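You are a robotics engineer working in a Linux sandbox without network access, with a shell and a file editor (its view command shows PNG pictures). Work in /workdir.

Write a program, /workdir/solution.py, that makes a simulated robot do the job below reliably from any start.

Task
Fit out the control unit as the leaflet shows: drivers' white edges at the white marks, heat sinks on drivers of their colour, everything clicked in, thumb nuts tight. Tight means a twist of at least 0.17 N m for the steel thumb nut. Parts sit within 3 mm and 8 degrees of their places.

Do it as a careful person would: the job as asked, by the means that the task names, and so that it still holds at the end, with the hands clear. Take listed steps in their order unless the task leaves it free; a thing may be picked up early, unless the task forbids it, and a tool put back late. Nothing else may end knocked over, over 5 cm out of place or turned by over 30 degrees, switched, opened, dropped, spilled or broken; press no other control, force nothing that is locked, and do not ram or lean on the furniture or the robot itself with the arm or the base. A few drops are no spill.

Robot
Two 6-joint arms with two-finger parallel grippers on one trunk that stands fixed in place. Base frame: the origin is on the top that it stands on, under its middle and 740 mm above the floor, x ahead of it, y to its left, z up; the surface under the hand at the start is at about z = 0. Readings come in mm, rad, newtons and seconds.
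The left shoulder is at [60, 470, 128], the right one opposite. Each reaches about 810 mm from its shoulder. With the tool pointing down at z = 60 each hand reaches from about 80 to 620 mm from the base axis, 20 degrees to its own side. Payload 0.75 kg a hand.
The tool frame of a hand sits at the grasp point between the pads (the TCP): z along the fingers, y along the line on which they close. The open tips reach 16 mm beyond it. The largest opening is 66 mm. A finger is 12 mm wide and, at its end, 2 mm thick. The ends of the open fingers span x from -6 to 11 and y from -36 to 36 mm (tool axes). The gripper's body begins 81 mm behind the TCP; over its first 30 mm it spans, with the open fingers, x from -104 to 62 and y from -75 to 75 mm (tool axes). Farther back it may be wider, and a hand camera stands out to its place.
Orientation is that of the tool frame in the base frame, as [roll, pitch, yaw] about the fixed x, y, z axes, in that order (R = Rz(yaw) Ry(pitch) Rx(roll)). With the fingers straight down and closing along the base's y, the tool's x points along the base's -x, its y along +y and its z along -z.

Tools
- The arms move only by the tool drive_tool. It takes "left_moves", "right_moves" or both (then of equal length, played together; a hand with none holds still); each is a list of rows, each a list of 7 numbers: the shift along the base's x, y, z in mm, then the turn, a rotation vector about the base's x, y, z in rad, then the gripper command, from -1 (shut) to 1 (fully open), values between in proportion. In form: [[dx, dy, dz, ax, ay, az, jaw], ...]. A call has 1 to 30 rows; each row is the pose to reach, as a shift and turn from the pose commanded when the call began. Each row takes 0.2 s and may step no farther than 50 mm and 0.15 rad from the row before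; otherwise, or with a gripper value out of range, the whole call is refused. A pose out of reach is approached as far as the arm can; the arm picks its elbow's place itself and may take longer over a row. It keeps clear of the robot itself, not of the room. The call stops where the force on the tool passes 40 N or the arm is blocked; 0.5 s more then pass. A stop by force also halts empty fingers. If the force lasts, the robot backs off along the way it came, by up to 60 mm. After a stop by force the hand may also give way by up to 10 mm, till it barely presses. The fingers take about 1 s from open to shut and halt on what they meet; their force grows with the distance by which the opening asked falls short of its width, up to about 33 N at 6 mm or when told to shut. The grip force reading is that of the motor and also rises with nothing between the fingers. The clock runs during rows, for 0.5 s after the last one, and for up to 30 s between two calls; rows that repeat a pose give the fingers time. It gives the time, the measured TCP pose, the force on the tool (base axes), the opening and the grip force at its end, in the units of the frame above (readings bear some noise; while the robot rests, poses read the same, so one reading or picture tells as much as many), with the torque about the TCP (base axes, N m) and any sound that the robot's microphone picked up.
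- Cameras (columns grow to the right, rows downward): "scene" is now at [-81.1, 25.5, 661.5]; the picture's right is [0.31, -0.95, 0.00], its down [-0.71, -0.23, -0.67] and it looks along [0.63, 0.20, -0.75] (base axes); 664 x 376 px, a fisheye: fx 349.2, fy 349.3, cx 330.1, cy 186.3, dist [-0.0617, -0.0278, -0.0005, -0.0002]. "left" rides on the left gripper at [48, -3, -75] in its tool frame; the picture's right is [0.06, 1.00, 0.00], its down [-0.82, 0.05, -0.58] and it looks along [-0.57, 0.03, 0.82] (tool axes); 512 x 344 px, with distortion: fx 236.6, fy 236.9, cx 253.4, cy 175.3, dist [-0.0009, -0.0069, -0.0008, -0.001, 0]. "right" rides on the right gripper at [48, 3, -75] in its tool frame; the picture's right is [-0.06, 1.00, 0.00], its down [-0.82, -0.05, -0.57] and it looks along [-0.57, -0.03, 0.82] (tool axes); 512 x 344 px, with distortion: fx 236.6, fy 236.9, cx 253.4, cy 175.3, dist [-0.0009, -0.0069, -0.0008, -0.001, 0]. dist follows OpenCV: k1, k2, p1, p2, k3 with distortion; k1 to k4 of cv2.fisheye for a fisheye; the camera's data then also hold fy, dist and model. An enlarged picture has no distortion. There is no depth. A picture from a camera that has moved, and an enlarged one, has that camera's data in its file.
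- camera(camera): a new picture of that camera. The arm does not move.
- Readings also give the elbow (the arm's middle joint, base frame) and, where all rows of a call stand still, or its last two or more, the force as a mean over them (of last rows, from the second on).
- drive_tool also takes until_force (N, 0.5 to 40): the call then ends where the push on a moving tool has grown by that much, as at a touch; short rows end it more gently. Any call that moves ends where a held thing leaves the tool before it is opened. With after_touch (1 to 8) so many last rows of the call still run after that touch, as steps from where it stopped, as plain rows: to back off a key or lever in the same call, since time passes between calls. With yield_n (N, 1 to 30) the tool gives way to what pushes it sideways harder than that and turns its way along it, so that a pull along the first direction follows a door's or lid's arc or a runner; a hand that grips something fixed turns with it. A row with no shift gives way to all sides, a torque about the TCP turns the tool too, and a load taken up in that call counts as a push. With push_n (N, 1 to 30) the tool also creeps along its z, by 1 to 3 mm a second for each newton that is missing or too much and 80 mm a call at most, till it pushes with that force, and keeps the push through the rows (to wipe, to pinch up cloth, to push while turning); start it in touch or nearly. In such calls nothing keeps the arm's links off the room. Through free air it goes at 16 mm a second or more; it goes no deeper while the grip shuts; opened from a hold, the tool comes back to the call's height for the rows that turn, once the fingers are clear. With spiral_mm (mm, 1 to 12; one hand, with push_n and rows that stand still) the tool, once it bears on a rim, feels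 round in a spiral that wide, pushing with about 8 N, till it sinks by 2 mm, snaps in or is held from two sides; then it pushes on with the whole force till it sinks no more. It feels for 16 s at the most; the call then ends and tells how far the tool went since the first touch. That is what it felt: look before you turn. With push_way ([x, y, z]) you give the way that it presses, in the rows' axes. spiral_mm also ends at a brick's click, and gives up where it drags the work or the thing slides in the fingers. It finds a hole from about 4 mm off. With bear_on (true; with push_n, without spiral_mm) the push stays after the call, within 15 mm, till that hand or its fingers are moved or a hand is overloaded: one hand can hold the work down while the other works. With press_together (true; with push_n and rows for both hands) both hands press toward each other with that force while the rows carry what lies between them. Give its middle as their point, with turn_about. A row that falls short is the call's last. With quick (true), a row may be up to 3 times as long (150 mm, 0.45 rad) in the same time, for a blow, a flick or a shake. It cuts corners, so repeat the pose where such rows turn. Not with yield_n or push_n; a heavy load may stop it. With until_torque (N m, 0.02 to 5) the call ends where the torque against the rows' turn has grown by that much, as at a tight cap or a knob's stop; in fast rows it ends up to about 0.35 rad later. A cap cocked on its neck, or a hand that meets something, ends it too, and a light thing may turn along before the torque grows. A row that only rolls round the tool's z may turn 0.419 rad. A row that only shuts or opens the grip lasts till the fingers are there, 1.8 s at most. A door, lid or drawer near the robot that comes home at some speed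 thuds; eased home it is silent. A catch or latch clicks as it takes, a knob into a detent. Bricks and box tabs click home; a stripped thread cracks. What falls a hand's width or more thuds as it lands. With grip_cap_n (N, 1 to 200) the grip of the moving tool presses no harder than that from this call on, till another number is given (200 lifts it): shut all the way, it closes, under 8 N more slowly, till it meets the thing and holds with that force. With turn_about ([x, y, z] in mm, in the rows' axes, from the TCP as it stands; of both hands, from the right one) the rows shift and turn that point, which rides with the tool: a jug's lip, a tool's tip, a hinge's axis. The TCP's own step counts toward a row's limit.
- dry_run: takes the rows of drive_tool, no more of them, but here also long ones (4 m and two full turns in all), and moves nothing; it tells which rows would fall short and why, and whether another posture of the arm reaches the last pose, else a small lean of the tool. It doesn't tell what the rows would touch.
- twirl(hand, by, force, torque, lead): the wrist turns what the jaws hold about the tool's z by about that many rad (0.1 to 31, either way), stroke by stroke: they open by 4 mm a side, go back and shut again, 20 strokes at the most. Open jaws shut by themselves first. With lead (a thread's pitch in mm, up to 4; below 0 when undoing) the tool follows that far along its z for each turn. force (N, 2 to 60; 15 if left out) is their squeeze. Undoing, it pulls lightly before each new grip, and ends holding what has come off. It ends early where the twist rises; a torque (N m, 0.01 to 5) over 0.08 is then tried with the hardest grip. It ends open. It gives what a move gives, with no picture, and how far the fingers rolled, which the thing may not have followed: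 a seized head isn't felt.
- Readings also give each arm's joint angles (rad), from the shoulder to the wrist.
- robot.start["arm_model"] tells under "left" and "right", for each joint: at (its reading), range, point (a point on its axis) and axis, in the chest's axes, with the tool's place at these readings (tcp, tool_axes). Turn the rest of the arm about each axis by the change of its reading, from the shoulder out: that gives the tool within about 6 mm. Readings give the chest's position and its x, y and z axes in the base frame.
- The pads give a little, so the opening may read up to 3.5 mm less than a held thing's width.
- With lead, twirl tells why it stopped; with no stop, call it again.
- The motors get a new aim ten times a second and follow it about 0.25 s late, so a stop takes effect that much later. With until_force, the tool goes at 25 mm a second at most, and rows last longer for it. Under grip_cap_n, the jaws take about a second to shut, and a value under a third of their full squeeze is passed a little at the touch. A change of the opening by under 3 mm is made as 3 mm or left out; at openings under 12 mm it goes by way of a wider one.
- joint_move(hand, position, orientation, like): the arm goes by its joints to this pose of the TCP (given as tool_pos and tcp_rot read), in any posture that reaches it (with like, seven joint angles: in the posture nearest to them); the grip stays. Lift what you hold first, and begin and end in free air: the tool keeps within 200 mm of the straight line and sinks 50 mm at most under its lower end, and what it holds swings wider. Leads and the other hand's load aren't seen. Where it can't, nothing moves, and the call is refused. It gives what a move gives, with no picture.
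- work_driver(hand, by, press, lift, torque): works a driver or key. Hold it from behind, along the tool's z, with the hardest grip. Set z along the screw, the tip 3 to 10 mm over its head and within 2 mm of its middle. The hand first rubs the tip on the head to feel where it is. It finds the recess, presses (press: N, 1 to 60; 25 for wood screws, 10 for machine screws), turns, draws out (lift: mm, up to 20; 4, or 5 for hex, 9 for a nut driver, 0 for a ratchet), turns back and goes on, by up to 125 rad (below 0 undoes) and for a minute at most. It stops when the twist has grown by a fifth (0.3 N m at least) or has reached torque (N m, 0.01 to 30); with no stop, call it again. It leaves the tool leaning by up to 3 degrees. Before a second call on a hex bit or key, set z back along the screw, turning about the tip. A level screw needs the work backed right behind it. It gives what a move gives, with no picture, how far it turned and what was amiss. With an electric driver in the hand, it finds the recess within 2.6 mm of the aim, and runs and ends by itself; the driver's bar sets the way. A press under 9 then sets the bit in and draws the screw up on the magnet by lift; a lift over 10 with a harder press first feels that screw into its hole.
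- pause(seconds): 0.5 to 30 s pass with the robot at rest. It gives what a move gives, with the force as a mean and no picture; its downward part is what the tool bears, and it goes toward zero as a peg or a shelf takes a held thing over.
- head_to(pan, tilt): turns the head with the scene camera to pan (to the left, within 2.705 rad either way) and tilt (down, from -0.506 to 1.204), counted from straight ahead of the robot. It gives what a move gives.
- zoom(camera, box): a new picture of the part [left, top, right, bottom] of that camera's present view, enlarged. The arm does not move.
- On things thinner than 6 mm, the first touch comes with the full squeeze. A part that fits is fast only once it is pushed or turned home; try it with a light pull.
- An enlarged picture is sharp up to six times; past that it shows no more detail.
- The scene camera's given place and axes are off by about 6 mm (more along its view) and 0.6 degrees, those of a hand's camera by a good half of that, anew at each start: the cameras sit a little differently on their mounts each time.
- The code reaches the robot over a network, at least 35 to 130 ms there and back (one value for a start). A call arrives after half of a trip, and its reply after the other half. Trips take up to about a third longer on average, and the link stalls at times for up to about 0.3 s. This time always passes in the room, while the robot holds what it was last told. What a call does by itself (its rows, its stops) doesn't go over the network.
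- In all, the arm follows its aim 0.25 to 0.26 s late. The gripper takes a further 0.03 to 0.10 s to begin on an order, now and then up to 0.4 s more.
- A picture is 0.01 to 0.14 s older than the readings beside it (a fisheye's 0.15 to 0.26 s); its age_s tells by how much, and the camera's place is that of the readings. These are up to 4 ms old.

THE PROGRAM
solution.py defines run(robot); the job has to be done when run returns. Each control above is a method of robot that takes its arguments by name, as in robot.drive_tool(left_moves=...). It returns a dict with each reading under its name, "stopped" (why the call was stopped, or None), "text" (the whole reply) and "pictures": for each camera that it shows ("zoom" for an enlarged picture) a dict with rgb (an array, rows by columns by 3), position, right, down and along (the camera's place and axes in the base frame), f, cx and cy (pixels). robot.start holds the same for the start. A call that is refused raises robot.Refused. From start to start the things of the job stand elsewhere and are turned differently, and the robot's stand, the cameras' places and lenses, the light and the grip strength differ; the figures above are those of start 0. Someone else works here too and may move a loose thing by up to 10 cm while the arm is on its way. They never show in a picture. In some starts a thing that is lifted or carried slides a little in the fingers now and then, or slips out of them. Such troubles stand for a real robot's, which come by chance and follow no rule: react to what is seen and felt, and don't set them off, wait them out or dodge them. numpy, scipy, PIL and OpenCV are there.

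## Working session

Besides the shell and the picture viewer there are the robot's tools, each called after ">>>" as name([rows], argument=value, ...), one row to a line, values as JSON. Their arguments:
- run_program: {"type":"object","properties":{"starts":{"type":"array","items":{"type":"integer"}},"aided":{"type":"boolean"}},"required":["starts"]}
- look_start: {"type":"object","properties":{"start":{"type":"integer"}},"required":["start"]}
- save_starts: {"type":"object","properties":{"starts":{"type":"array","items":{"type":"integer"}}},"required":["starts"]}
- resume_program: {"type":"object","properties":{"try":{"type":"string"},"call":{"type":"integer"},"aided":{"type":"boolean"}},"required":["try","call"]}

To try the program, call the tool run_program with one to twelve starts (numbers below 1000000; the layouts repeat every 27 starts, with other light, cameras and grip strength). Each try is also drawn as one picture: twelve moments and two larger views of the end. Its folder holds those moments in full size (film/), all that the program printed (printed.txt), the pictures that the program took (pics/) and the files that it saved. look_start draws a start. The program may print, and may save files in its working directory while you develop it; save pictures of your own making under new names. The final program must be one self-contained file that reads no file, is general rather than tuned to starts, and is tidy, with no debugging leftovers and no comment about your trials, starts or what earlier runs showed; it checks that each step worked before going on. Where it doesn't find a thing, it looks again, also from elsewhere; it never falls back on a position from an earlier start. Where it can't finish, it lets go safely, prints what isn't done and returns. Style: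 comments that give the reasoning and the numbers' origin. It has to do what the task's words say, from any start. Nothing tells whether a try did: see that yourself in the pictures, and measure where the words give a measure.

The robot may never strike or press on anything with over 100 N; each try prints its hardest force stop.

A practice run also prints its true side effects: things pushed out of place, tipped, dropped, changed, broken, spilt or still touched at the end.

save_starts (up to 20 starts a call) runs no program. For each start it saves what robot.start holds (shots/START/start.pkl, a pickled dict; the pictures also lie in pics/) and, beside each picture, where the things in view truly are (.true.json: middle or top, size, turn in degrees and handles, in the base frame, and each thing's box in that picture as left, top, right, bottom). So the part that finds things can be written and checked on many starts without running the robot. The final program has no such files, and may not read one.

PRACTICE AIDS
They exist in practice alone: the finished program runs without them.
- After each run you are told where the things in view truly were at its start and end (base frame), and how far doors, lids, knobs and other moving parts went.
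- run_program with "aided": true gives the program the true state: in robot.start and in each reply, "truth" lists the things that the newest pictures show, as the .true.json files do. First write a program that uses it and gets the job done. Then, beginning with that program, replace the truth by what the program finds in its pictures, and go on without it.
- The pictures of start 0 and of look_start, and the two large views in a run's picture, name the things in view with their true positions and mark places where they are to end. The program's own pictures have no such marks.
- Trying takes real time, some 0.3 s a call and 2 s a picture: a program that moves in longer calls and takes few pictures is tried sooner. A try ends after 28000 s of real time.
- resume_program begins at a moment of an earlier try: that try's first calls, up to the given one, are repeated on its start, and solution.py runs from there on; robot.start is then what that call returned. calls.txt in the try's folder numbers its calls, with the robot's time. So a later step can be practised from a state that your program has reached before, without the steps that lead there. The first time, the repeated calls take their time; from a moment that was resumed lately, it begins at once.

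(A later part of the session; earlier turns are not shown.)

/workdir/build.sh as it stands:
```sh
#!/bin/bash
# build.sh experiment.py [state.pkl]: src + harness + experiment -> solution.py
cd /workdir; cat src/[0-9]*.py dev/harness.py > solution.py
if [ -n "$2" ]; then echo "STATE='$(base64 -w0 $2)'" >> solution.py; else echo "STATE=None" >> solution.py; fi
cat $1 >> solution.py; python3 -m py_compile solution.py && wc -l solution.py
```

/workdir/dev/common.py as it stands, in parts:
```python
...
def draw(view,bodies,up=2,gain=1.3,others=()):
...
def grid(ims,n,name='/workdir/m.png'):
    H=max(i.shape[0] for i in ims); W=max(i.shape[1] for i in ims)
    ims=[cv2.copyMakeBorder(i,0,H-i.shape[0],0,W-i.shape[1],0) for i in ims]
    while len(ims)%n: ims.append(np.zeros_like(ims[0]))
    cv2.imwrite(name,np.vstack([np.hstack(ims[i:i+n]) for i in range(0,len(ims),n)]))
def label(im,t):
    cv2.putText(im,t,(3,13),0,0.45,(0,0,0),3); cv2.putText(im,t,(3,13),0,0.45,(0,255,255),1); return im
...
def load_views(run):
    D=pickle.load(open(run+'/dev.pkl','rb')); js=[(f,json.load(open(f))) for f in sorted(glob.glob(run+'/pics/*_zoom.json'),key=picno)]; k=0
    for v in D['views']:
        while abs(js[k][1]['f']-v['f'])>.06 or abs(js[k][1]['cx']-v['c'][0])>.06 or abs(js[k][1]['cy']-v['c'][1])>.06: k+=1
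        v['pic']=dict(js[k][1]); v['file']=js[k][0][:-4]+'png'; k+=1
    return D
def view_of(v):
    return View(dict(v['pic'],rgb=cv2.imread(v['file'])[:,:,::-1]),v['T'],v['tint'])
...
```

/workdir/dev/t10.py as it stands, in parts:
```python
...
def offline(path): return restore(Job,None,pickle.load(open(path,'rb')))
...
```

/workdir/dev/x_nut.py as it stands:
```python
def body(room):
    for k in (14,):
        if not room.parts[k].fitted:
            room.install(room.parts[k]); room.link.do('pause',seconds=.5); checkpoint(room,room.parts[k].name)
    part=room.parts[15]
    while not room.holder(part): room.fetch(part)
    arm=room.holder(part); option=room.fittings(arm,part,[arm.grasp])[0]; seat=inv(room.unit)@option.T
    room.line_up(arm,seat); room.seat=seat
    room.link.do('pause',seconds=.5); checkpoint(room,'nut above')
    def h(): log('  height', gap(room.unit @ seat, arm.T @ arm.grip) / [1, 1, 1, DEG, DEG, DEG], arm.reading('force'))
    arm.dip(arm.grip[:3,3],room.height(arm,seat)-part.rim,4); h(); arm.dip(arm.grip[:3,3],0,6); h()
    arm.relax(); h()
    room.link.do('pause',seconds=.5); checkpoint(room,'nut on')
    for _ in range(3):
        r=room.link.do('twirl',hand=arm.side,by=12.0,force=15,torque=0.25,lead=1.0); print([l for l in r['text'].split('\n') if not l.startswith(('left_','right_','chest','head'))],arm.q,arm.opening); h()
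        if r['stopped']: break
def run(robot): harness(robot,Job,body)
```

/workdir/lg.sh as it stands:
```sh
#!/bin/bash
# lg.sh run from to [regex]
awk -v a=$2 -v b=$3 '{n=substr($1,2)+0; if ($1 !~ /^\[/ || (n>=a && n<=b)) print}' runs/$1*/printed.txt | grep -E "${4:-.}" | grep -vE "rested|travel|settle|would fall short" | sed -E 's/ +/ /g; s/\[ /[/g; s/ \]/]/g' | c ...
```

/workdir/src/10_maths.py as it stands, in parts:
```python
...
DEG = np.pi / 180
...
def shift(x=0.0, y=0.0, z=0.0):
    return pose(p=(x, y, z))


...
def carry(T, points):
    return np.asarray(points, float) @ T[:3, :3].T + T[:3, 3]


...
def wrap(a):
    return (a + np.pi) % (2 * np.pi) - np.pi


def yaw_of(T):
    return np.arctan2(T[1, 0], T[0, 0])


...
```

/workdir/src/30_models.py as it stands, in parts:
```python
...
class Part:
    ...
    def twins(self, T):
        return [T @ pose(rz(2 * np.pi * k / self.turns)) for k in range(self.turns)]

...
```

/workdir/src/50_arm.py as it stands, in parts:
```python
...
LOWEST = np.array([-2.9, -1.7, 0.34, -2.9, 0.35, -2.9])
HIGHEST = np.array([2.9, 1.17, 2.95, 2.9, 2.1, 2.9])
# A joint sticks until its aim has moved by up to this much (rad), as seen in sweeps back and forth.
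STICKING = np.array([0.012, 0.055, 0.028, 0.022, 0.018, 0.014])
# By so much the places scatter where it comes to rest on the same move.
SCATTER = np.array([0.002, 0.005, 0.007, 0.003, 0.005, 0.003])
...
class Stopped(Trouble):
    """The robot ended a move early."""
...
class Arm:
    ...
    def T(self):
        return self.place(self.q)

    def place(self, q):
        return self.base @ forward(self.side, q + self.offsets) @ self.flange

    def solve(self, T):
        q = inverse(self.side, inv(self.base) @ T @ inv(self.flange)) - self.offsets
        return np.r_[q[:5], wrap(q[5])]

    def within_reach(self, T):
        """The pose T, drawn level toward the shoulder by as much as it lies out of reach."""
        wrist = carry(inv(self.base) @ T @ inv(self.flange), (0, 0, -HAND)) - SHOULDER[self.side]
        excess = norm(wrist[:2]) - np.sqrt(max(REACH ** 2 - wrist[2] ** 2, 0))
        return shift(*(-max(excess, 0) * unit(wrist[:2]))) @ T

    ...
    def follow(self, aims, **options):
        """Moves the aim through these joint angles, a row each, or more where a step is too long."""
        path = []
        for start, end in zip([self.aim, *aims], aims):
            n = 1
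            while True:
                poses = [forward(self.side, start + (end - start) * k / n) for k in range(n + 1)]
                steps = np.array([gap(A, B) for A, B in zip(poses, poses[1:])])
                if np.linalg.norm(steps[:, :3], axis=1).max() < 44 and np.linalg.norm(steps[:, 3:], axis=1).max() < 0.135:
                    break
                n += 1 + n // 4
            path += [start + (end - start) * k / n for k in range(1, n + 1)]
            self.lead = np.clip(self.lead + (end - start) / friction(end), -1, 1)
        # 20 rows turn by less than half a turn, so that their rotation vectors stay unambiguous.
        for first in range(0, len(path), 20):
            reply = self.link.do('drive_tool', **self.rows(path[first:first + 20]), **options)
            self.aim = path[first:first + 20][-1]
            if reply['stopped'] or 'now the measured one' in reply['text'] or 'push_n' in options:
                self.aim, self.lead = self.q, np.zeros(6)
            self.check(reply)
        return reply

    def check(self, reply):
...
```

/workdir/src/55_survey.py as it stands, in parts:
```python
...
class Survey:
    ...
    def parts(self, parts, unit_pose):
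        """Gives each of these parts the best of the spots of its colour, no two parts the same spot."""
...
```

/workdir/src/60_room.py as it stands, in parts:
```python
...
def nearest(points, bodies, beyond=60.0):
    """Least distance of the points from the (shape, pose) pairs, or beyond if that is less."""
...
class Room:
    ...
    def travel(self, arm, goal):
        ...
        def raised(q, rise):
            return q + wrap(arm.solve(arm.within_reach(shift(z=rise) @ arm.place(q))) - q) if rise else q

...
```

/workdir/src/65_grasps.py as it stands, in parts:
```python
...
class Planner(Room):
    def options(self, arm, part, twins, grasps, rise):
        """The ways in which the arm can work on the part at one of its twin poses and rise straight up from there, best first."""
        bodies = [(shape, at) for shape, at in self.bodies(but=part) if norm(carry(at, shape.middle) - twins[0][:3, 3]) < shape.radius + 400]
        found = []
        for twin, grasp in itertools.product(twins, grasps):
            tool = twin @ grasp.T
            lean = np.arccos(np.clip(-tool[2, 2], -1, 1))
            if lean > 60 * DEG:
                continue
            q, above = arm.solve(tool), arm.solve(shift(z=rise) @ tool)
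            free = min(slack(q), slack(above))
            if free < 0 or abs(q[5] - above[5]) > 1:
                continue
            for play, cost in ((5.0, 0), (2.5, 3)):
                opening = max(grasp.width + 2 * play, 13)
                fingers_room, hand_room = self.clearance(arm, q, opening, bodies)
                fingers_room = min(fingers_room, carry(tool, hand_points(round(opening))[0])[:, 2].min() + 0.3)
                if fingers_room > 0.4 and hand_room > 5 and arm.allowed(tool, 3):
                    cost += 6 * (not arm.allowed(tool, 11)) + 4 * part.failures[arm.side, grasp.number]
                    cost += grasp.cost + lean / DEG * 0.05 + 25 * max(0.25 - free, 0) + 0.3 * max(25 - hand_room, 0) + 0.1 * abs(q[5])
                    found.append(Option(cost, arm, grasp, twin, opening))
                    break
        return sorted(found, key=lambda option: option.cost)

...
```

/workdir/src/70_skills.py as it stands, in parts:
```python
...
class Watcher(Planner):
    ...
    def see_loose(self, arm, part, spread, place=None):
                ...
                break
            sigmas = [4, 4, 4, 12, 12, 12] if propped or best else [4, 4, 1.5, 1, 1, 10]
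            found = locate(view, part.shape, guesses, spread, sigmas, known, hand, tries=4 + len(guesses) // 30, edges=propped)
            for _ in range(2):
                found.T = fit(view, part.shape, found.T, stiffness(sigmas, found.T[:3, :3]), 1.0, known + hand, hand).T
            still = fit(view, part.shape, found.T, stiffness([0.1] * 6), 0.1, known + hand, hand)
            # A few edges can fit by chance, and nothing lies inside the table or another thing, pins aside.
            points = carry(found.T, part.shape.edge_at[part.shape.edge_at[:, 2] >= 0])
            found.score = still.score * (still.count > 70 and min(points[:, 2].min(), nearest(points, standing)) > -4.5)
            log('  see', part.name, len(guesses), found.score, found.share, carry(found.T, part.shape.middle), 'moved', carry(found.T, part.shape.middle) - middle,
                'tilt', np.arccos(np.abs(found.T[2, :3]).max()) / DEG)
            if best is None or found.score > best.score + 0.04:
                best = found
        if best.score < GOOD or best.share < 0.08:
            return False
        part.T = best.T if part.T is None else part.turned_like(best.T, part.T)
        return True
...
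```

```bash
cd /workdir; W=170 ./lg.sh 032 80 110 '^\[' | head -30; ls runs/032_start1/pics | head -20; cat dev/common.py dev/t12.py dev/t11.py dev/t10.py
```

```text
[85] see orange bridge 30 0.0 0.94 [381.25 278.07 2.14] moved [-2.15 -2.28 -5.86] tilt 2.62
[85] see orange bridge 300 0.0 0.94 [381.29 278.02 1.99] moved [-2.11 -2.33 -6.01] tilt 2.8
[92] rack 0.65 914 [-0.3 -1.75 1.77 0. -0. -0.]
[92] see orange bridge 30 0.0 -0.8 [136.02 -260.34 6.46] moved [-88.21 -37.9 -1.54] tilt 8.43
[92] see orange bridge 300 0.0 -0.07 [84.44 -247.22 106.] moved [-139.79 -24.78 98.] tilt 0.0
[96] rack 0.83 731 [-1.89 -0.33 -2.02 -0. 0. 0.]
[96] see orange bridge 30 0.0 -0.94 [114.53 -326.96 6.44] moved [-103.11 -24.79 -1.56] tilt 1.61
[96] see orange bridge 300 0.01 -0.21 [109.63 -329.84 98.1] moved [-108.01 -27.67 90.1] tilt 30.05
[100] rack 0.88 562 [-0.01 -0.6 -2.83 -0. -0. -0.]
[100] see orange bridge 30 0.0 -0.81 [148.75 -218.94 6.55] moved [-82.08 -76.22 -1.45] tilt 4.01
[100] see orange bridge 300 0.0 -0.07 [112.95 -236.41 80.23] moved [-117.88 -93.69 72.23] tilt 48.49
[105] rack 0.86 759 [-2.58 2.88 2.12 -0. 0. -0.]
[105] see orange bridge 30 0.0 -0.97 [221.2 443.59 6.5] moved [3.43 127.65 -1.5] tilt 0.0
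[105] see orange bridge 300 0.0 -0.09 [169.43 394.11 25.] moved [-48.34 78.17 17.] tilt 0.0
[109] rack 0.89 803 [-0.65 -0.03 -1.89 0. 0. -0.]
[109] see orange bridge 30 0.01 -0.67 [129.52 462.45 6.7] moved [-88.14 66.51 -1.3] tilt 1.49
[109] see orange bridge 300 0.0 -0.09 [137.28 514.19 25.] moved [-80.38 118.26 17.] tilt 0.0
108_zoom.json
108_zoom.png
116_zoom.json
116_zoom.png
121_zoom.json
121_zoom.png
126_zoom.json
126_zoom.png
132_zoom.json
132_zoom.png
136_zoom.json
136_zoom.png
141_zoom.json
141_zoom.png
146_zoom.json
146_zoom.png
150_zoom.json
150_zoom.png
155_zoom.json
155_zoom.png
import pickle,glob,sys,time,json
for _f in sorted(glob.glob('/workdir/src/[0-9]*.py')): exec(compile(open(_f).read(),_f,'exec'))
def log(*a): print(*[np.round(x,2) if isinstance(x,(float,np.floating)) else x for x in a])
np.set_printoptions(precision=3,suppress=True,linewidth=170)
def camT(d): 
    R=np.array([d['right'],d['down'],d['along']]).T
    U,_,V=np.linalg.svd(R); return pose(U@V,d['position'])
def draw(view,bodies,up=2,gain=1.3,others=()):
    im=cv2.resize(np.clip(view.rgb*gain,0,255).astype('u1')[:,:,::-1],None,fx=up,fy=up,interpolation=cv2.INTER_CUBIC)
    im=np.ascontiguousarray(im)
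    for i,(sh,T) in enumerate(bodies):
        o=Outline(view,sh,T,[b for j,b in enumerate(bodies) if j!=i]+list(others),most=3000)
        if not len(o.points): continue
        at,off,st=o.match(view,T,2.5)
        for p,f,s,c in zip(at,off,st,o.crease):
            col=(0,255,0) if abs(f)<1 and s>0.3 else ((255,0,255) if not c else (255,200,0))
            cv2.circle(im,tuple(np.round((p+.5)*up-.5).astype(int).tolist()),1 if up>=2 else 0,col,-1)
    return im
def grid(ims,n,name='/workdir/m.png'):
    H=max(i.shape[0] for i in ims); W=max(i.shape[1] for i in ims)
    ims=[cv2.copyMakeBorder(i,0,H-i.shape[0],0,W-i.shape[1],0) for i in ims]
    while len(ims)%n: ims.append(np.zeros_like(ims[0]))
    cv2.imwrite(name,np.vstack([np.hstack(ims[i:i+n]) for i in range(0,len(ims),n)]))
def label(im,t):
    cv2.putText(im,t,(3,13),0,0.45,(0,0,0),3); cv2.putText(im,t,(3,13),0,0.45,(0,255,255),1); return im
def refine_dims(build,P,free,views,Ts,others=None,rounds=4,reach=(6,4,3,2.5),sig=2.0,verbose=True):
    """joint least squares over named dimensions and the views' poses"""
    P=dict(P); P0=dict(P); Ts=list(Ts)
    for rd in range(rounds):
        sh=build(P); rows=[]; nf=len(free); n=nf+6*len(views)
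        dsh=[]
        for k in free:
            Q=dict(P); Q[k]+=0.01; dsh.append([ (a.points-b.points)/0.01 for a,b in zip(build(Q,True),sh.solids)])
        A=[];b=[];w=[]
        for i,(v,T) in enumerate(zip(views,Ts)):
            oth=others[i] if others else ()
            o=Outline(v,sh,T,oth,3000,blind=oth)
            if len(o.points)<10: continue
            at,off,st=o.match(v,T,reach[min(rd,len(reach)-1)])
            J=pixel_slopes(v,T,o.points,o.across); M=np.zeros((len(at),n)); M[:,nf+6*i:nf+6*i+6]=J
            ids=sh.edge_id[o.index]
            Pa=np.array([sh.solids[k].points[a] for k,a,_ in ids]); Pb=np.array([sh.solids[k].points[c] for k,_,c in ids])
            t=(np.linalg.norm(o.points-Pa,axis=1)/np.linalg.norm(Pb-Pa,axis=1))[:,None]
            for j,D in enumerate(dsh):
                d=np.array([D[k][a] for k,a,_ in ids])*(1-t)+t*np.array([D[k][c] for k,_,c in ids])
                M[:,j]=(J[:,:3]*d).sum(1)
            A.append(M); b.append(off); w.append(st*np.where(o.crease,.5,1))
        A=np.vstack(A); b=np.concatenate(b); w=np.concatenate(w); x=np.zeros(n)
        reg=np.r_[np.full(nf,1/sig**2),np.tile([.01,.01,.01,10,10,10],len(views))]
        r0=np.r_[[P0[k]-P[k] for k in free],np.zeros(6*len(views))]
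        for it in range(8):
            s=max(0.5,reach[min(rd,len(reach)-1)]/(2+it))
            ww=w/(1+((b-A@x)/s)**2)**2
            H=A.T@(A*ww[:,None])+np.diag(reg); x=np.linalg.solve(H,A.T@(ww*b)+reg*r0)
        for j,k in enumerate(free): P[k]+=x[j]
        Ts=[T@step(x[nf+6*i:nf+6*i+6]) for i,T in enumerate(Ts)]
    sd=np.sqrt(np.diag(np.linalg.inv(H)))[:nf]
    if verbose: print('rms',np.sqrt((ww*(b-A@x)**2).sum()/ww.sum()).round(3),' '.join(f'{k}={P[k]:.2f}({s:.2f})' for k,s in zip(free,sd)))
    return P,Ts
def thin(sh,keep):
    for a in('edge_at','edge_way','face_a','face_b','edge_id','edge_sharp'): setattr(sh,a,getattr(sh,a)[keep])
    return sh
def refine2(solids,P,free,obs,Ts,reach=(6,4,3,2.5),sig=2.0,cut=None,spacing=.5,posereg=None,T0=None):
    """obs: (view, arg, pose number[, others]); solids(P,arg) -> list of solids"""
    P=dict(P); P0=dict(P); Ts=list(Ts); nf=len(free); n=nf+6*len(Ts)
    for rc in reach:
        A=[];b=[];w=[];cache={}
        for ob in obs:
            v,arg,i=ob[:3]; oth=ob[3] if len(ob)>3 else ()
            if arg not in cache:
                sh=Shape(solids(P,arg),spacing)
                if cut: thin(sh,cut(sh.edge_at))
                ds=[]
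                for k in free:
                    Q=dict(P); Q[k]+=0.01; ds.append([(a.points-c.points)/0.01 for a,c in zip(solids(Q,arg),sh.solids)])
                cache[arg]=sh,ds
            sh,dsh=cache[arg]; T=Ts[i]
            o=Outline(v,sh,T,oth,3000,blind=oth)
            if len(o.points)<10: continue
            at,off,st=o.match(v,T,rc)
            J=pixel_slopes(v,T,o.points,o.across); M=np.zeros((len(at),n)); M[:,nf+6*i:nf+6*i+6]=J
            ids=sh.edge_id[o.index]
            Pa=np.array([sh.solids[k].points[a] for k,a,_ in ids]); Pb=np.array([sh.solids[k].points[c] for k,_,c in ids])
            t=(np.linalg.norm(o.points-Pa,axis=1)/np.linalg.norm(Pb-Pa,axis=1))[:,None]
            for j,D in enumerate(dsh):
                d=np.array([D[k][a] for k,a,_ in ids])*(1-t)+t*np.array([D[k][c] for k,_,c in ids])
                M[:,j]=(J[:,:3]*d).sum(1)
            A.append(M); b.append(off); w.append(st*np.where(o.crease,.3,1))
        A=np.vstack(A); b=np.concatenate(b); w=np.concatenate(w); x=np.zeros(n)
        pr=np.tile([.01,.01,.01,10,10,10],len(Ts)) if posereg is None else np.concatenate(posereg)
        reg=np.r_[np.full(nf,1/sig**2),pr]
        r0=np.r_[[P0[k]-P[k] for k in free],np.zeros(6*len(Ts)) if T0 is None else np.concatenate([gap(a,c) for a,c in zip(Ts,T0)])]
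        for it in range(8):
            s=max(0.5,rc/(2+it)); ww=w/(1+((b-A@x)/s)**2)**2
            H=A.T@(A*ww[:,None])+np.diag(reg); x=np.linalg.solve(H,A.T@(ww*b)+reg*r0)
        for j,k in enumerate(free): P[k]+=x[j]
        Ts=[T@step(x[nf+6*i:nf+6*i+6]) for i,T in enumerate(Ts)]
    sd=np.sqrt(np.diag(np.linalg.inv(H)))[:nf]
    print('rms',np.sqrt((ww*(b-A@x)**2).sum()/ww.sum()).round(3),'inl',(ww.sum()/w.sum()).round(2),' '.join(f'{k}={P[k]:.2f}({s:.2f})' for k,s in zip(free,sd)))
    return P,Ts
KN={'motor driver':'driver','heat sink':'sink','blade fuse':'fuse','terminal block':'block'}
def myname(n):
    for a,b in KN.items(): n=n.replace(a,b)
    return {'relay':'white relay','fan bridge':'orange bridge','steel thumb nut':'steel nut','square fan':'black fan'}.get(n,n)
def crop(view,X,half,bodies,size=200,others=()):
    s=view.scale(X); p=view.project(X); up=size/2/(half*s)
    im=cv2.warpAffine(np.clip(view.rgb/view.gain*1.1,0,255).astype('u1')[:,:,::-1],np.array([[up,0,size/2-up*p[0]],[0,up,size/2-up*p[1]]]),(size,size),flags=cv2.INTER_CUBIC)
    for sh,T in bodies:
        o=Outline(view,sh,T,others,most=500)
        if len(o.points):
            for q in (view.project(carry(T,o.points))-p)*up+size/2: cv2.circle(im,tuple(q.round().astype(int).tolist()),0,(0,255,255),-1)
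    return im
def picno(f): return int(f.split('/')[-1].split('_')[0])
def load_views(run):
    D=pickle.load(open(run+'/dev.pkl','rb')); js=[(f,json.load(open(f))) for f in sorted(glob.glob(run+'/pics/*_zoom.json'),key=picno)]; k=0
    for v in D['views']:
        while abs(js[k][1]['f']-v['f'])>.06 or abs(js[k][1]['cx']-v['c'][0])>.06 or abs(js[k][1]['cy']-v['c'][1])>.06: k+=1
        v['pic']=dict(js[k][1]); v['file']=js[k][0][:-4]+'png'; k+=1
    return D
def view_of(v):
    return View(dict(v['pic'],rgb=cv2.imread(v['file'])[:,:,::-1]),v['T'],v['tint'])
def load_plan(run,k=0):
    fs=sorted(glob.glob(run+'/pics/*.json'),key=picno); i=[n for n,f in enumerate(fs) if f.endswith('scene.json') and picno(f)>0][k]
    ps=[dict(json.load(open(f)),rgb=cv2.imread(f[:-4]+'png')[:,:,::-1]) for f in fs[i:i+9]]
    return stitched(ps[0],ps[1:])
# t12 run state partidx call spread [x y z]: see_loose offline on a recorded view
exec(open('/workdir/dev/t10.py').read().split("if __name__")[0])
run=sys.argv[1]; D=load_views(run); room=offline(sys.argv[2]); part=room.parts[int(sys.argv[3])]; ims=[]
for call in map(int,sys.argv[4].split(',')):
    v=[v for v in D['views'] if v['call']==call][-1]; view=view_of(v); arm=room.arms[v['side']=='right']
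    arm.look=lambda *a:view; arm.bodies=lambda:[(fingers(round(v['opening']*2)/2),v['tool'])]
    place=np.array(list(map(float,sys.argv[6:9]))); part.T=None; t=time.time()
    ok=room.see_loose(arm,part,float(sys.argv[5]),place); print(ok,round(time.time()-t,1),'s')
    if ok: ims.append(crop(view,carry(part.T,part.shape.middle),part.shape.radius*1.6,[(part.shape,part.T)],300,room.near(place,100,part)+arm.bodies()))
if ims: grid(ims,len(ims))
exec(open('/workdir/dev/common.py').read())
run=sys.argv[1]; D=load_views(run); ims=[]
for v in D['views']:
    if v['call'] in list(map(int,sys.argv[2:])):
        view=view_of(v); ims.append(label(np.ascontiguousarray(cv2.imread(v['file'])),str(v['call'])))
grid(ims,2)
exec(open('/workdir/dev/common.py').read())
src=open('/workdir/dev/harness.py').read(); exec(src[src.index('SH='):src.index('def harness')]); CALLS=[0]; LAST=[0]
class FakeLink:
    def __init__(s,r): s.angles={k:np.array([0,-.5,1.8,0,1.5,0.]) for k in SHOULDER}; s.last={'left_gripper_width':30,'right_gripper_width':30}
Link=FakeLink; Arm.allowed=lambda s,T,spare:True
def offline(path): return restore(Job,None,pickle.load(open(path,'rb')))
if __name__=='__main__':
    room=offline('runs/020_start1/state_80.pkl')
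    for k in (0,4,8,11,12,14,15,17):
        part=room.parts[k]; t=time.time(); fit_=[o for a in room.arms for o in room.fittings(a,part)]; line=f'{part.kind} {len(fit_)} {time.time()-t:.1f}s:'
        for name,R in (('up',np.eye(3)),('x',ry(np.pi/2)),('y',rx(np.pi/2)),('down',rx(np.pi))):
            t=time.time(); res=[room.route(part,part.resting(rz(yaw)@R,(130,y)),fit_) for yaw in (0,.8,1.6,2.4) for y in (-20,)]
            line+=f' {name} '+''.join('-' if r is None else 'd' if r[1] is None else 'h' for r in res)+f' {(time.time()-t)/4:.1f}s'
        print(line,flush=True)
```

```bash
cd /workdir; rm -f m.png; cat > dev/t18.py <<'E'
exec(open('/workdir/dev/t10.py').read().split("if __name__")[0])
run='runs/032_start1'; D=load_views(run); room=offline('runs/031_start1/state_80.pkl'); part=room.parts[14]; ims=[]
print([v['call'] for v in D['views']][:5],[v['call'] for v in D['views']][-8:], part.T[:3,3], yaw_of(part.T)/DEG)
for v in [D['views'][0]]+D['views'][-3:]:
    view=view_of(v); ims.append(label(draw(view,[(part.shape,part.T)],1),str(v['call'])))
grid(ims,2)
E
python3 dev/t18.py
```

```text
[85, 92, 96, 100, 105] [320, 327, 332, 338, 344, 350, 356, 361] [383.35  280.381  -4.24 ] 87.66965965532148
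```

View /workdir/m.png

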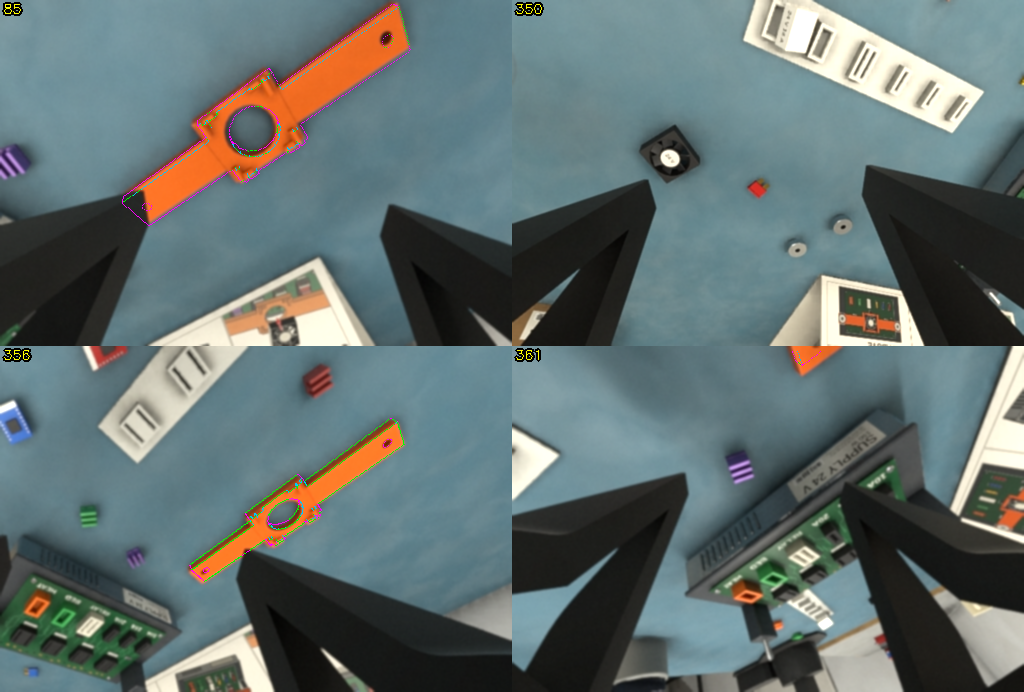

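```bash
cd /workdir; python3 - <<'E'
import json,glob
for s in sorted(glob.glob('shots/*'),key=lambda s:int(s.split('/')[1]))[:8]:
    seen={}
    for f in glob.glob(s+'/pics/*.true.json'):
        d=json.load(open(f)); d=d if isinstance(d,list) else d.get('things',d)
        for t in d: seen[t['name']]=t
    print(s,{k:v for k,v in seen.get('fan bridge',{}).items() if k not in('box','name')})
print(seen.keys())
E
cat dev/geo_brg.py
```

```text
shots/0 {'centre': [524.0, 370.0, 7.0], 'size': [212.0, 50.0, 13.0], 'yaw': 135.0, 'tilt': 0, 'foot_top_z': [0.0, 13.0]}
shots/1 {'centre': [384.0, 280.0, 7.0], 'size': [212.0, 50.0, 13.0], 'yaw': -92.0, 'tilt': 0, 'foot_top_z': [0.0, 13.0]}
shots/2 {'centre': [567.0, 499.0, 7.0], 'size': [212.0, 50.0, 13.0], 'yaw': 53.0, 'tilt': 0, 'foot_top_z': [0.0, 13.0]}
shots/3 {'centre': [196.0, 92.0, 7.0], 'size': [212.0, 50.0, 13.0], 'yaw': -61.0, 'tilt': 0, 'foot_top_z': [0.0, 13.0]}
shots/4 {'centre': [442.0, 309.0, 7.0], 'size': [212.0, 50.0, 13.0], 'yaw': 73.0, 'tilt': 0, 'foot_top_z': [0.0, 13.0]}
shots/5 {'centre': [459.0, 385.0, 7.0], 'size': [212.0, 50.0, 13.0], 'yaw': -95.0, 'tilt': 0, 'foot_top_z': [0.0, 13.0]}
shots/6 {'centre': [489.0, 511.0, 7.0], 'size': [212.0, 50.0, 13.0], 'yaw': 26.0, 'tilt': 0, 'foot_top_z': [0.0, 13.0]}
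shots/7 {'centre': [518.0, 441.0, 7.0], 'size': [212.0, 50.0, 13.0], 'yaw': 41.0, 'tilt': 0, 'foot_top_z': [0.0, 13.0]}
dict_keys(['control unit', 'fan bridge', 'red motor driver', 'green motor driver', 'blue motor driver', 'purple motor driver', 'red heat sink', 'green heat sink', 'blue heat sink', 'purple heat sink', 'red blade fuse', 'blue blade fuse', 'relay', 'green terminal block', 'orange terminal block', 'steel thumb nut'])
s=open('dev/geo_finger3.py').read(); exec(s[:s.index("G=dict")])
FG=pickle.load(open('dev/finger3.pkl','rb'))[0]
log={d['name']:d for d in pickle.load(open('runs/005_start0/log.pkl','rb'))['log']}
FS=Shape(fingers(FG,66),3)
def brg(p,arg=None):
    g=type('o',(),p); S=[]
    for s in(-1,1):
        S+=[box((s*g.px,s*g.L),g.w,(0,g.h),'orange'),disc(s*g.hx,0,g.o,(g.h-1,g.h+.02),'hole',decal=True)]
        for t in(-1,1):
            S+=[box((s*g.a0,s*g.a1),(t*g.b0,t*g.b1),(g.h-1,g.lh),'orange'),box((s*g.c0,s*g.c1),(t*g.d0,t*g.d1),(g.h-1,g.lh),'orange')]
    for k in range(16):
        ring=[]
        for a in (k*np.pi/8,(k+1)*np.pi/8):
            c=np.array([np.cos(a),np.sin(a)]); ring+=[c*g.D/2,c/np.abs(c).max()*[g.px,g.py]]
        S.append(Solid([(*q,z) for q in ring for z in(0,g.h)],'orange'))
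    return S
P=dict(px=26,py=23,L=106,w=26,h=8,hx=95,o=7,D=29,a0=20.5,a1=23.5,b0=11,b1=23,c0=12,c1=20,d0=20.5,d1=23,lh=12.5)
PT={'brg0':[((-26,-23,8),(319,411)),((-26,23,8),(129,167)),((26,-23,8),(593,208))],
'brg1':[((-26,-23,8),(66,60)),((-26,23,8),(406,46)),((26,23,8),(421,280)),((26,-23,8),(148,287))],
'brg2':[((-26,-23,8),(126,184)),((26,-23,8),(487,271)),((-26,23,8),(75,281)),((-26,-23,0),(136,133)),((26,-23,0),(489,218))]}
obs=[];Ts=[];T0=[]
for n,pts in PT.items():
    d=log[n]; v=View(d,camT(d)); X=np.array([a for a,_ in pts],float); U=np.array([b for _,b in pts])*.8; best=None
    for m in (1,-1):
      for y in (135,-45):
        T=flat(524,370,y*DEG); Xm=X*[1,m,1]
        r=least_squares(lambda x:np.r_[(v.project(carry(T@step(x),Xm))-U).ravel(),x[:3]/10,x[3:]/.03],np.zeros(6))
        if best is None or r.cost<best[0]: best=r.cost,T@step(r.x)
    print(n,best[0]); Ts.append(best[1]); T0.append(best[1])
    for e in('','_0','_1'):
        d=log[n+e]; obs.append((View(d,camT(d)),0,len(Ts)-1,[(FS,pose(d['tR'],d['tp'])@shift(4,1.5,-1))]))
P,Ts=refine2(brg,P,[k for k in P if k!='hx'],obs,Ts,reach=(16,12,9,7,5,4,3,2.5,2.5),sig=1.5)
sh=Shape(brg(P),.6)
grid([draw(v,[(sh,Ts[i])],up=1,gain=1.1,others=o) for v,_,i,o in obs[:8]],3)
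```

```bash
cd /workdir; grep -E '^\[(35[0-9]|36[0-9]|37[0-9]|38[0-9])\]' runs/032_start1/printed.txt | sed -E 's/ +/ /g' | cut -c1-220 | head -30; sed -n '355,366p' runs/032_start1/calls.txt | cut -c1-200
```

```text
[350] see orange bridge 30 0.0 -0.66 [ 139.16 -236.71 6.52] moved [-160.84 63.29 -1.48] tilt 0.18
[350] see orange bridge 300 0.0 -0.13 [ 178.6 -299.68 25. ] moved [-121.4 0.32 17. ] tilt 0.0
[350] travel right 1 9 30
[352] travel left 1 18 30
[353] TEXT ['s far as the arm can: row 6 (row 6: joint 5 at its end (1 is at the shoulder); short by 26.0 mm and 0.105 rad)']
[356] see orange bridge 30 0.76 0.93 [380.36 278.54 6.29] moved [ 80.36 -21.46 -1.71] tilt 1.64
[356] PLAN orange bridge 3 left 1 1.92 5.86 left 1.92 2.85
[357] travel left 1 19 30
[361] see orange bridge 30 0.0 0.08 [383.02 276.42 6.62] moved [ 2.66 -2.11 0.33] tilt 2.73
[361] see orange bridge 300 0.0 0.05 [385.62 271.68 2.81] moved [ 5.26 -6.86 -3.47] tilt 7.17
[361] TROUBLE the orange bridge is not where it was
[363] rested [ 384.27 -65.72 38. -233.18 258.38 -94.67]
[364] rested [-3.83 -0.45 -0.21 5.01 -0.33 -3.81]
[364] travel left 1 20 26.21
[381] END real 480.67 cpu 166.45 sim 778.1
355 743.7 s drive_tool
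356 743.8 s zoom
357 745.4 s drive_tool
358 750.0 s drive_tool
359 751.4 s drive_tool
360 752.4 s drive_tool
361 752.4 s zoom
362 756.7 s drive_tool
363 758.4 s drive_tool
364 759.4 s drive_tool
365 764.0 s drive_tool
366 768.6 s drive_tool
```

```bash
cd /workdir; cat dev/t14.py; python3 dev/t14.py runs/032_start1 350 365 | cut -c1-200; grep -c "would fall short\|fell short\|at its end" runs/032_start1/printed.txt; grep -E "TEXT" runs/032_start1/printed.txt | cut -c1-200 | head -20
```

```text
exec(open('/workdir/dev/common.py').read())
D=pickle.load(open(sys.argv[1]+'/dev.pkl','rb')); a,b=map(int,sys.argv[2:4]); last=None
np.set_printoptions(precision=1,suppress=True,linewidth=200)
for c,side,aim,q,lead,F,off in D['moves']:
    if a<=c<=b:
        T=forward(side,q+off); p=carry(T,TIP); r=unit((p-SHOULDER[side])*[1,1,0]); t=np.cross(UP,r)
        if last is not None: print(c,'daim',(aim-last[0])*1e3,'dq',(q-last[1])*1e3,'aim-q',(aim-q)*1e3,'lead',lead[:3],'move r,t,z',np.array([(p-last[2])@r,(p-last[2])@t,(p-last[2])[2]]))
        last=aim,q,p
print(friction(q)*1e3,q)
352 daim [  0.   -7.3   6.3  45.5 -15.6  73.8] dq [-2166.    195.1  -157.9    91.1   467.8  -245.7] aim-q [2153.1 -191.1  145.4  -41.1 -473.6  307.2] lead [ 1. -1.  1.] move r,t,z [-491.6 -693.2   25.
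354 daim [-399.9 -220.5  307.5 -138.6 -281.2 -321.5] dq [ 906.9 -244.9  319.3  150.9 -727.3 -268.5] aim-q [ 846.4 -166.7  133.5 -330.6  -27.5  254.1] lead [ 1. -1.  1.] move r,t,z [156.4 160.9 -56. ]
355 daim [0. 0. 0. 0. 0. 0.] dq [ 0.7 -0.9  1.3 -0.1  0.5  0.8] aim-q [ 845.7 -165.8  132.2 -330.5  -28.   253.3] lead [ 1. -1.  1.] move r,t,z [-0.5  0.2 -0.2]
357 daim [0. 0. 0. 0. 0. 0.] dq [ 1.4 -0.4  1.2 -0.1 -0.1  1.4] aim-q [ 844.3 -165.4  131.  -330.4  -27.9  251.9] lead [ 1. -1.  1.] move r,t,z [-0.3  0.4 -0.3]
359 daim [  55.9  773.7 -191.9 -184.1 -419.  1570. ] dq [ 492.1  475.5   75.4 -447.4 -758.5 2015.5] aim-q [ 408.   132.9 -136.3  -67.   311.7 -193.6] lead [ 1.  1. -1.] move r,t,z [ 154.6   65.  -143.
360 daim [0. 0. 0. 0. 0. 0.] dq [ 0.2 -0.1  1.3 -0.5 -1.1  0.8] aim-q [ 407.8  132.9 -137.5  -66.5  312.8 -194.4] lead [ 1.  1. -1.] move r,t,z [-0.2  0.1 -0.3]
362 daim [-407.8 -132.9  137.5   66.5 -312.8  194.4] dq [-362.2   45.8  -34.8  229.  -244.    97.5] aim-q [ 362.2  -45.8   34.8 -229.   244.   -97.5] lead [-1. -1.  1.] move r,t,z [  69.6 -111.3   13.
363 daim [   1.3 -109.4   27.2    5.2   76.9   -2.3] dq [-20.8 -72.9  16.2   6.8  58.6  -5.1] aim-q [ 384.3  -82.3   45.7 -230.7  262.4  -94.7] lead [ 0.6 -1.   1. ] move r,t,z [-13.3  -9.1  19.4]
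364 daim [  761.1  -311.   -276.4   199.    945.7 -1502.5] dq [ 1149.2  -392.8  -230.5   -36.7  1208.4 -1593.3] aim-q [-3.8 -0.4 -0.2  5.  -0.3 -3.8] lead [1.  0.4 0.3] move r,t,z [  57.7 -544.1  142.
365 daim [ -10.6    0.1   -3.8   52.    -9.7 1597.1] dq [ -37.5    7.     2.3   49.   -14.3 1575.5] aim-q [23.  -7.4 -6.3  8.   4.2 17.8] lead [ 1. -1. -1.] move r,t,z [-16.9 937.6  -0.9]
[ 2.3 13.3  7.7  2.5  4.   2.4] [ 0.  -0.4  1.9 -0.1  1.7  0. ]
22
[163] TEXT ['s far as the arm can: row 5 (row 5: joint 5 at its end (1 is at the shoulder); short by 33.0 mm and 0.017 rad)']
[166] TEXT ['as far as the arm can: row 1 (row 1: joint 5 at its end (1 is at the shoulder); short by 21.0 mm and 0.07 rad)']
[167] TEXT ['as far as the arm can: row 9 (row 9: joint 5 at its end (1 is at the shoulder); short by 17.0 mm and 0.07 rad)']
[175] TEXT ['s far as the arm can: row 9 (row 9: joint 5 at its end (1 is at the shoulder); short by 10.0 mm and 0.052 rad)']
[178] TEXT ['s far as the arm can: row 1 (row 1: joint 5 at its end (1 is at the shoulder); short by 22.0 mm and 0.087 rad)']
[179] TEXT ['as far as the arm can: row 5 (row 5: joint 5 at its end (1 is at the shoulder); short by 19.0 mm and 0.07 rad)']
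[186] TEXT ['as far as the arm can: row 8 (row 8: joint 5 at its end (1 is at the shoulder); short by 6.0 mm and 0.017 rad)']
[187] TEXT ["ched as far as the arm can: row 7 (row 7: the arm would meet the robot's body; short by 14.0 mm and 0.035 rad)"]
[190] TEXT ["ched as far as the arm can: row 2 (row 2: the arm would meet the robot's body; short by 11.0 mm and 0.035 rad)"]
[191] TEXT ["ached as far as the arm can: row 1 (row 1: the arm would meet the robot's body; short by 4.0 mm and 0.017 rad)"]
[192] TEXT ["ached as far as the arm can: row 1 (row 1: the arm would meet the robot's body; short by 18.0 mm and 0.07 rad)"]
[199] TEXT ["ached as far as the arm can: row 1 (row 1: the arm would meet the robot's body; short by 15.0 mm and 0.07 rad)"]
[200] TEXT ['d as far as the arm can: row 4 (row 4: joint 5 at its end (1 is at the shoulder); short by 8.0 mm and 0.0 rad)']
[205] TEXT ['far as the arm can: row 15 (row 15: joint 5 at its end (1 is at the shoulder); short by 11.0 mm and 0.017 rad)']
[209] TEXT ['far as the arm can: row 12 (row 12: joint 5 at its end (1 is at the shoulder); short by 11.0 mm and 0.035 rad)']
[217] TEXT ['far as the arm can: row 11 (row 11: joint 5 at its end (1 is at the shoulder); short by 28.0 mm and 0.052 rad)']
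[218] TEXT ['s far as the arm can: row 8 (row 8: joint 5 at its end (1 is at the shoulder); short by 31.0 mm and 0.052 rad)']
[222] TEXT ['s far as the arm can: row 8 (row 8: joint 5 at its end (1 is at the shoulder); short by 26.0 mm and 0.052 rad)']
[318] TEXT ['s far as the arm can: row 5 (row 5: joint 5 at its end (1 is at the shoulder); short by 31.0 mm and 0.017 rad)']
[321] TEXT ['s far as the arm can: row 1 (row 1: joint 5 at its end (1 is at the shoulder); short by 28.0 mm and 0.087 rad)']
```

```bash
cd /workdir; python3 - <<'E'
exec(open('/workdir/dev/common.py').read())
D=pickle.load(open('runs/032_start1/dev.pkl','rb'))
np.set_printoptions(precision=2,suppress=True,linewidth=200)
n=0
for c,side,aim,q,lead,F,off in D['moves']:
    if 148<c<182: print(c,side,'aim',aim,'q',q,'d',np.abs(aim-q).max().round(3))
E
grep -E '^\[(15[5-9]|16[0-9])\]' runs/032_start1/printed.txt | sed -E 's/ +/ /g' | cut -c1-200
```

```text
149 left aim [-1.15 -0.31  1.89 -0.08  1.52 -0.02] q [-1.15 -0.32  1.89 -0.08  1.52 -0.02] d 0.011
151 left aim [ 0.   -0.39  1.86 -0.01  1.7  -0.02] q [-0.01 -0.37  1.87 -0.01  1.7  -0.03] d 0.015
152 right aim [ 0.   -0.38  1.85 -0.05  1.72 -0.01] q [ 0.01 -0.37  1.87 -0.06  1.71 -0.  ] d 0.016
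153 right aim [ 1.81 -0.5   1.98 -0.02  1.86  0.24] q [ 1.8  -0.49  1.99 -0.03  1.85  0.24] d 0.01
154 right aim [ 1.81 -0.5   1.98 -0.02  1.86  0.24] q [ 1.8  -0.49  1.99 -0.03  1.85  0.24] d 0.01
156 right aim [ 0.   -0.38  1.85 -0.05  1.72  0.24] q [ 0.01 -0.39  1.87 -0.06  1.71  0.24] d 0.018
157 left aim [ 0.   -0.39  1.86 -0.01  1.7  -0.02] q [-0.01 -0.38  1.86 -0.    1.7  -0.03] d 0.009
159 left aim [-1.98 -0.06  1.78  0.08  1.94  0.26] q [-1.98 -0.08  1.79  0.09  1.94  0.26] d 0.011
160 left aim [-1.98 -0.06  1.78  0.08  1.94  0.26] q [-1.98 -0.08  1.79  0.09  1.94  0.26] d 0.012
162 left aim [-1.98 -0.06  1.78  0.08  1.94  0.26] q [-1.98 -0.08  1.78  0.09  1.94  0.26] d 0.011
163 left aim [-1.09 -0.04  1.55  0.04  1.32  0.12] q [-1.93 -0.07  1.47  0.1   2.19  0.29] d 0.869
164 left aim [-1.09 -0.04  1.55  0.04  1.32  0.12] q [-1.93 -0.07  1.47  0.1   2.19  0.29] d 0.87
167 left aim [ 0.   -0.39  1.86 -0.01  1.7   0.29] q [-1.47 -0.73  2.04  0.07  2.19 -0.2 ] d 1.472
168 right aim [ 0.   -0.38  1.85 -0.05  1.72  0.24] q [ 0.   -0.38  1.86 -0.06  1.7   0.24] d 0.012
170 right aim [ 1.09 -0.94  2.17 -0.1   1.78 -0.21] q [ 1.1  -0.93  2.18 -0.11  1.77 -0.19] d 0.019
171 right aim [ 1.09 -0.94  2.17 -0.1   1.78 -0.21] q [ 1.09 -0.93  2.18 -0.1   1.77 -0.19] d 0.015
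173 right aim [ 0.   -0.38  1.85 -0.05  1.72 -0.19] q [ 0.02 -0.4   1.87 -0.06  1.71 -0.18] d 0.022
174 left aim [ 0.   -0.39  1.86 -0.01  1.7   0.29] q [-1.46 -0.74  2.05  0.07  2.19 -0.2 ] d 1.462
175 left aim [-1.04 -0.48  1.86  0.01  1.93  0.03] q [-2.27 -0.15  1.62 -0.2   2.19 -0.34] d 1.227
176 left aim [-1.04 -0.48  1.86  0.01  1.93  0.03] q [-2.27 -0.15  1.62 -0.2   2.19 -0.34] d 1.228
179 left aim [ 0.   -0.39  1.86 -0.01  1.7  -0.34] q [-2.08 -0.55  1.98 -0.27  2.19 -0.69] d 2.076
180 right aim [ 0.   -0.38  1.85 -0.05  1.72 -0.19] q [ 0.01 -0.39  1.87 -0.06  1.71 -0.18] d 0.016
181 right aim [ 0.7  -0.12  1.59  0.14  1.65  0.01] q [ 0.7  -0.13  1.61  0.12  1.65  0.02] d 0.018
[155] see orange bridge 30 0.0 -0.06 [ -97.64 -419.5 6.5 ] moved [ -97.64 -119.5 -1.5 ] tilt 0.0
[155] see orange bridge 300 0.72 0.03 [-116.38 -412.23 27.48] moved [-116.38 -112.23 19.48] tilt 20.35
[155] travel right 1 19 30
[157] travel left 1 20 30
[161] see orange bridge 30 0.0 -0.0 [-144.05 261.58 4.89] moved [-144.05 -38.42 -3.11] tilt 17.51
[161] see orange bridge 300 0.0 0.06 [-115.59 276.22 19.83] moved [-115.59 -23.78 11.83] tilt 17.95
[162] travel left 1 16 20.11
[163] TEXT ['s far as the arm can: row 5 (row 5: joint 5 at its end (1 is at the shoulder); short by 33.0 mm and 0.017 rad)']
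[165] see orange bridge 30 0.0 -0.08 [211. -19.9 48.7] moved [-89. -19.9 -1.5] tilt 0.0
[165] see orange bridge 300 0.0 -0.09 [170.17 44.8 106.46] moved [-129.83 44.8 56.26] tilt 30.0
[165] travel left 1 20 30
[166] TEXT ['as far as the arm can: row 1 (row 1: joint 5 at its end (1 is at the shoulder); short by 21.0 mm and 0.07 rad)']
[167] TEXT ['as far as the arm can: row 9 (row 9: joint 5 at its end (1 is at the shoulder); short by 17.0 mm and 0.07 rad)']
[168] travel right 1 13 30
```

```bash
cd /workdir; python3 - <<'E'
import re
def sub(f,a,b,n=1):
    s=open(f).read(); assert s.count(a)>=1,(f,a); open(f,'w').write(s.replace(a,b) if n==0 else s.replace(a,b,n))
f='src/50_arm.py'
sub(f,"""HIGHEST = np.array([2.9, 1.17, 2.95, 2.9, 2.1, 2.9])
""","""HIGHEST = np.array([2.9, 1.17, 2.95, 2.9, 2.1, 2.9])
# On the way it may use a part of that margin.
ENDS = LOWEST - [0.1, 0.08, 0.1, 0.1, 0.2, 0.1], HIGHEST + [0.1, 0.03, 0.12, 0.1, 0.07, 0.1]
""")
sub(f,"""        path = []
        for start, end in zip([self.aim, *aims], aims):""","""        path, aims = [], np.clip(aims, *ENDS)
        for start, end in zip([self.aim, *aims], aims):""")
sub(f,"""            if reply['stopped'] or 'now the measured one' in reply['text'] or 'push_n' in options:
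                self.aim, self.lead = self.q, np.zeros(6)
            self.check(reply)
""","""            behind = np.abs(self.aim - self.q).max()
            short = 'short by' in reply['text'] or behind > 0.4
            if short or reply['stopped'] or 'now the measured one' in reply['text'] or 'push_n' in options:
                self.aim, self.lead = self.q, np.zeros(6)
            self.check(reply)
            if short and behind > 0.1:
                raise Stopped(f'the {self.side} arm has fallen short')
""")
f='src/60_room.py'
sub(f,"""            return q + wrap(arm.solve(arm.within_reach(shift(z=rise) @ arm.place(q))) - q) if rise else q""",
"""            return np.clip(q + wrap(arm.solve(arm.within_reach(shift(z=rise) @ arm.place(q))) - q), *ENDS) if rise else q""")
f='src/65_grasps.py'
sub(f,"""        found = []
        for twin, grasp in itertools.product(twins, grasps):""","""        # Far from the unit the arm's heights are some mm off; the table is then as low as the part seems to lie.
        found, floor = [], min(carry(twins[0], part.shape.corners)[:, 2].min(), 0)
        for twin, grasp in itertools.product(twins, grasps):""")
sub(f,"[:, 2].min() + 0.3)","[:, 2].min() - floor + 0.3)")
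f='src/70_skills.py'
sub(f,"min(points[:, 2].min(), nearest(points, standing)) > -4.5)","min(points[:, 2].min() + 3, nearest(points, standing)) > -4.5)")
E
./build.sh dev/x_nut.py runs/031_start1/state_80.pkl
```

```text
2110 solution.py
```

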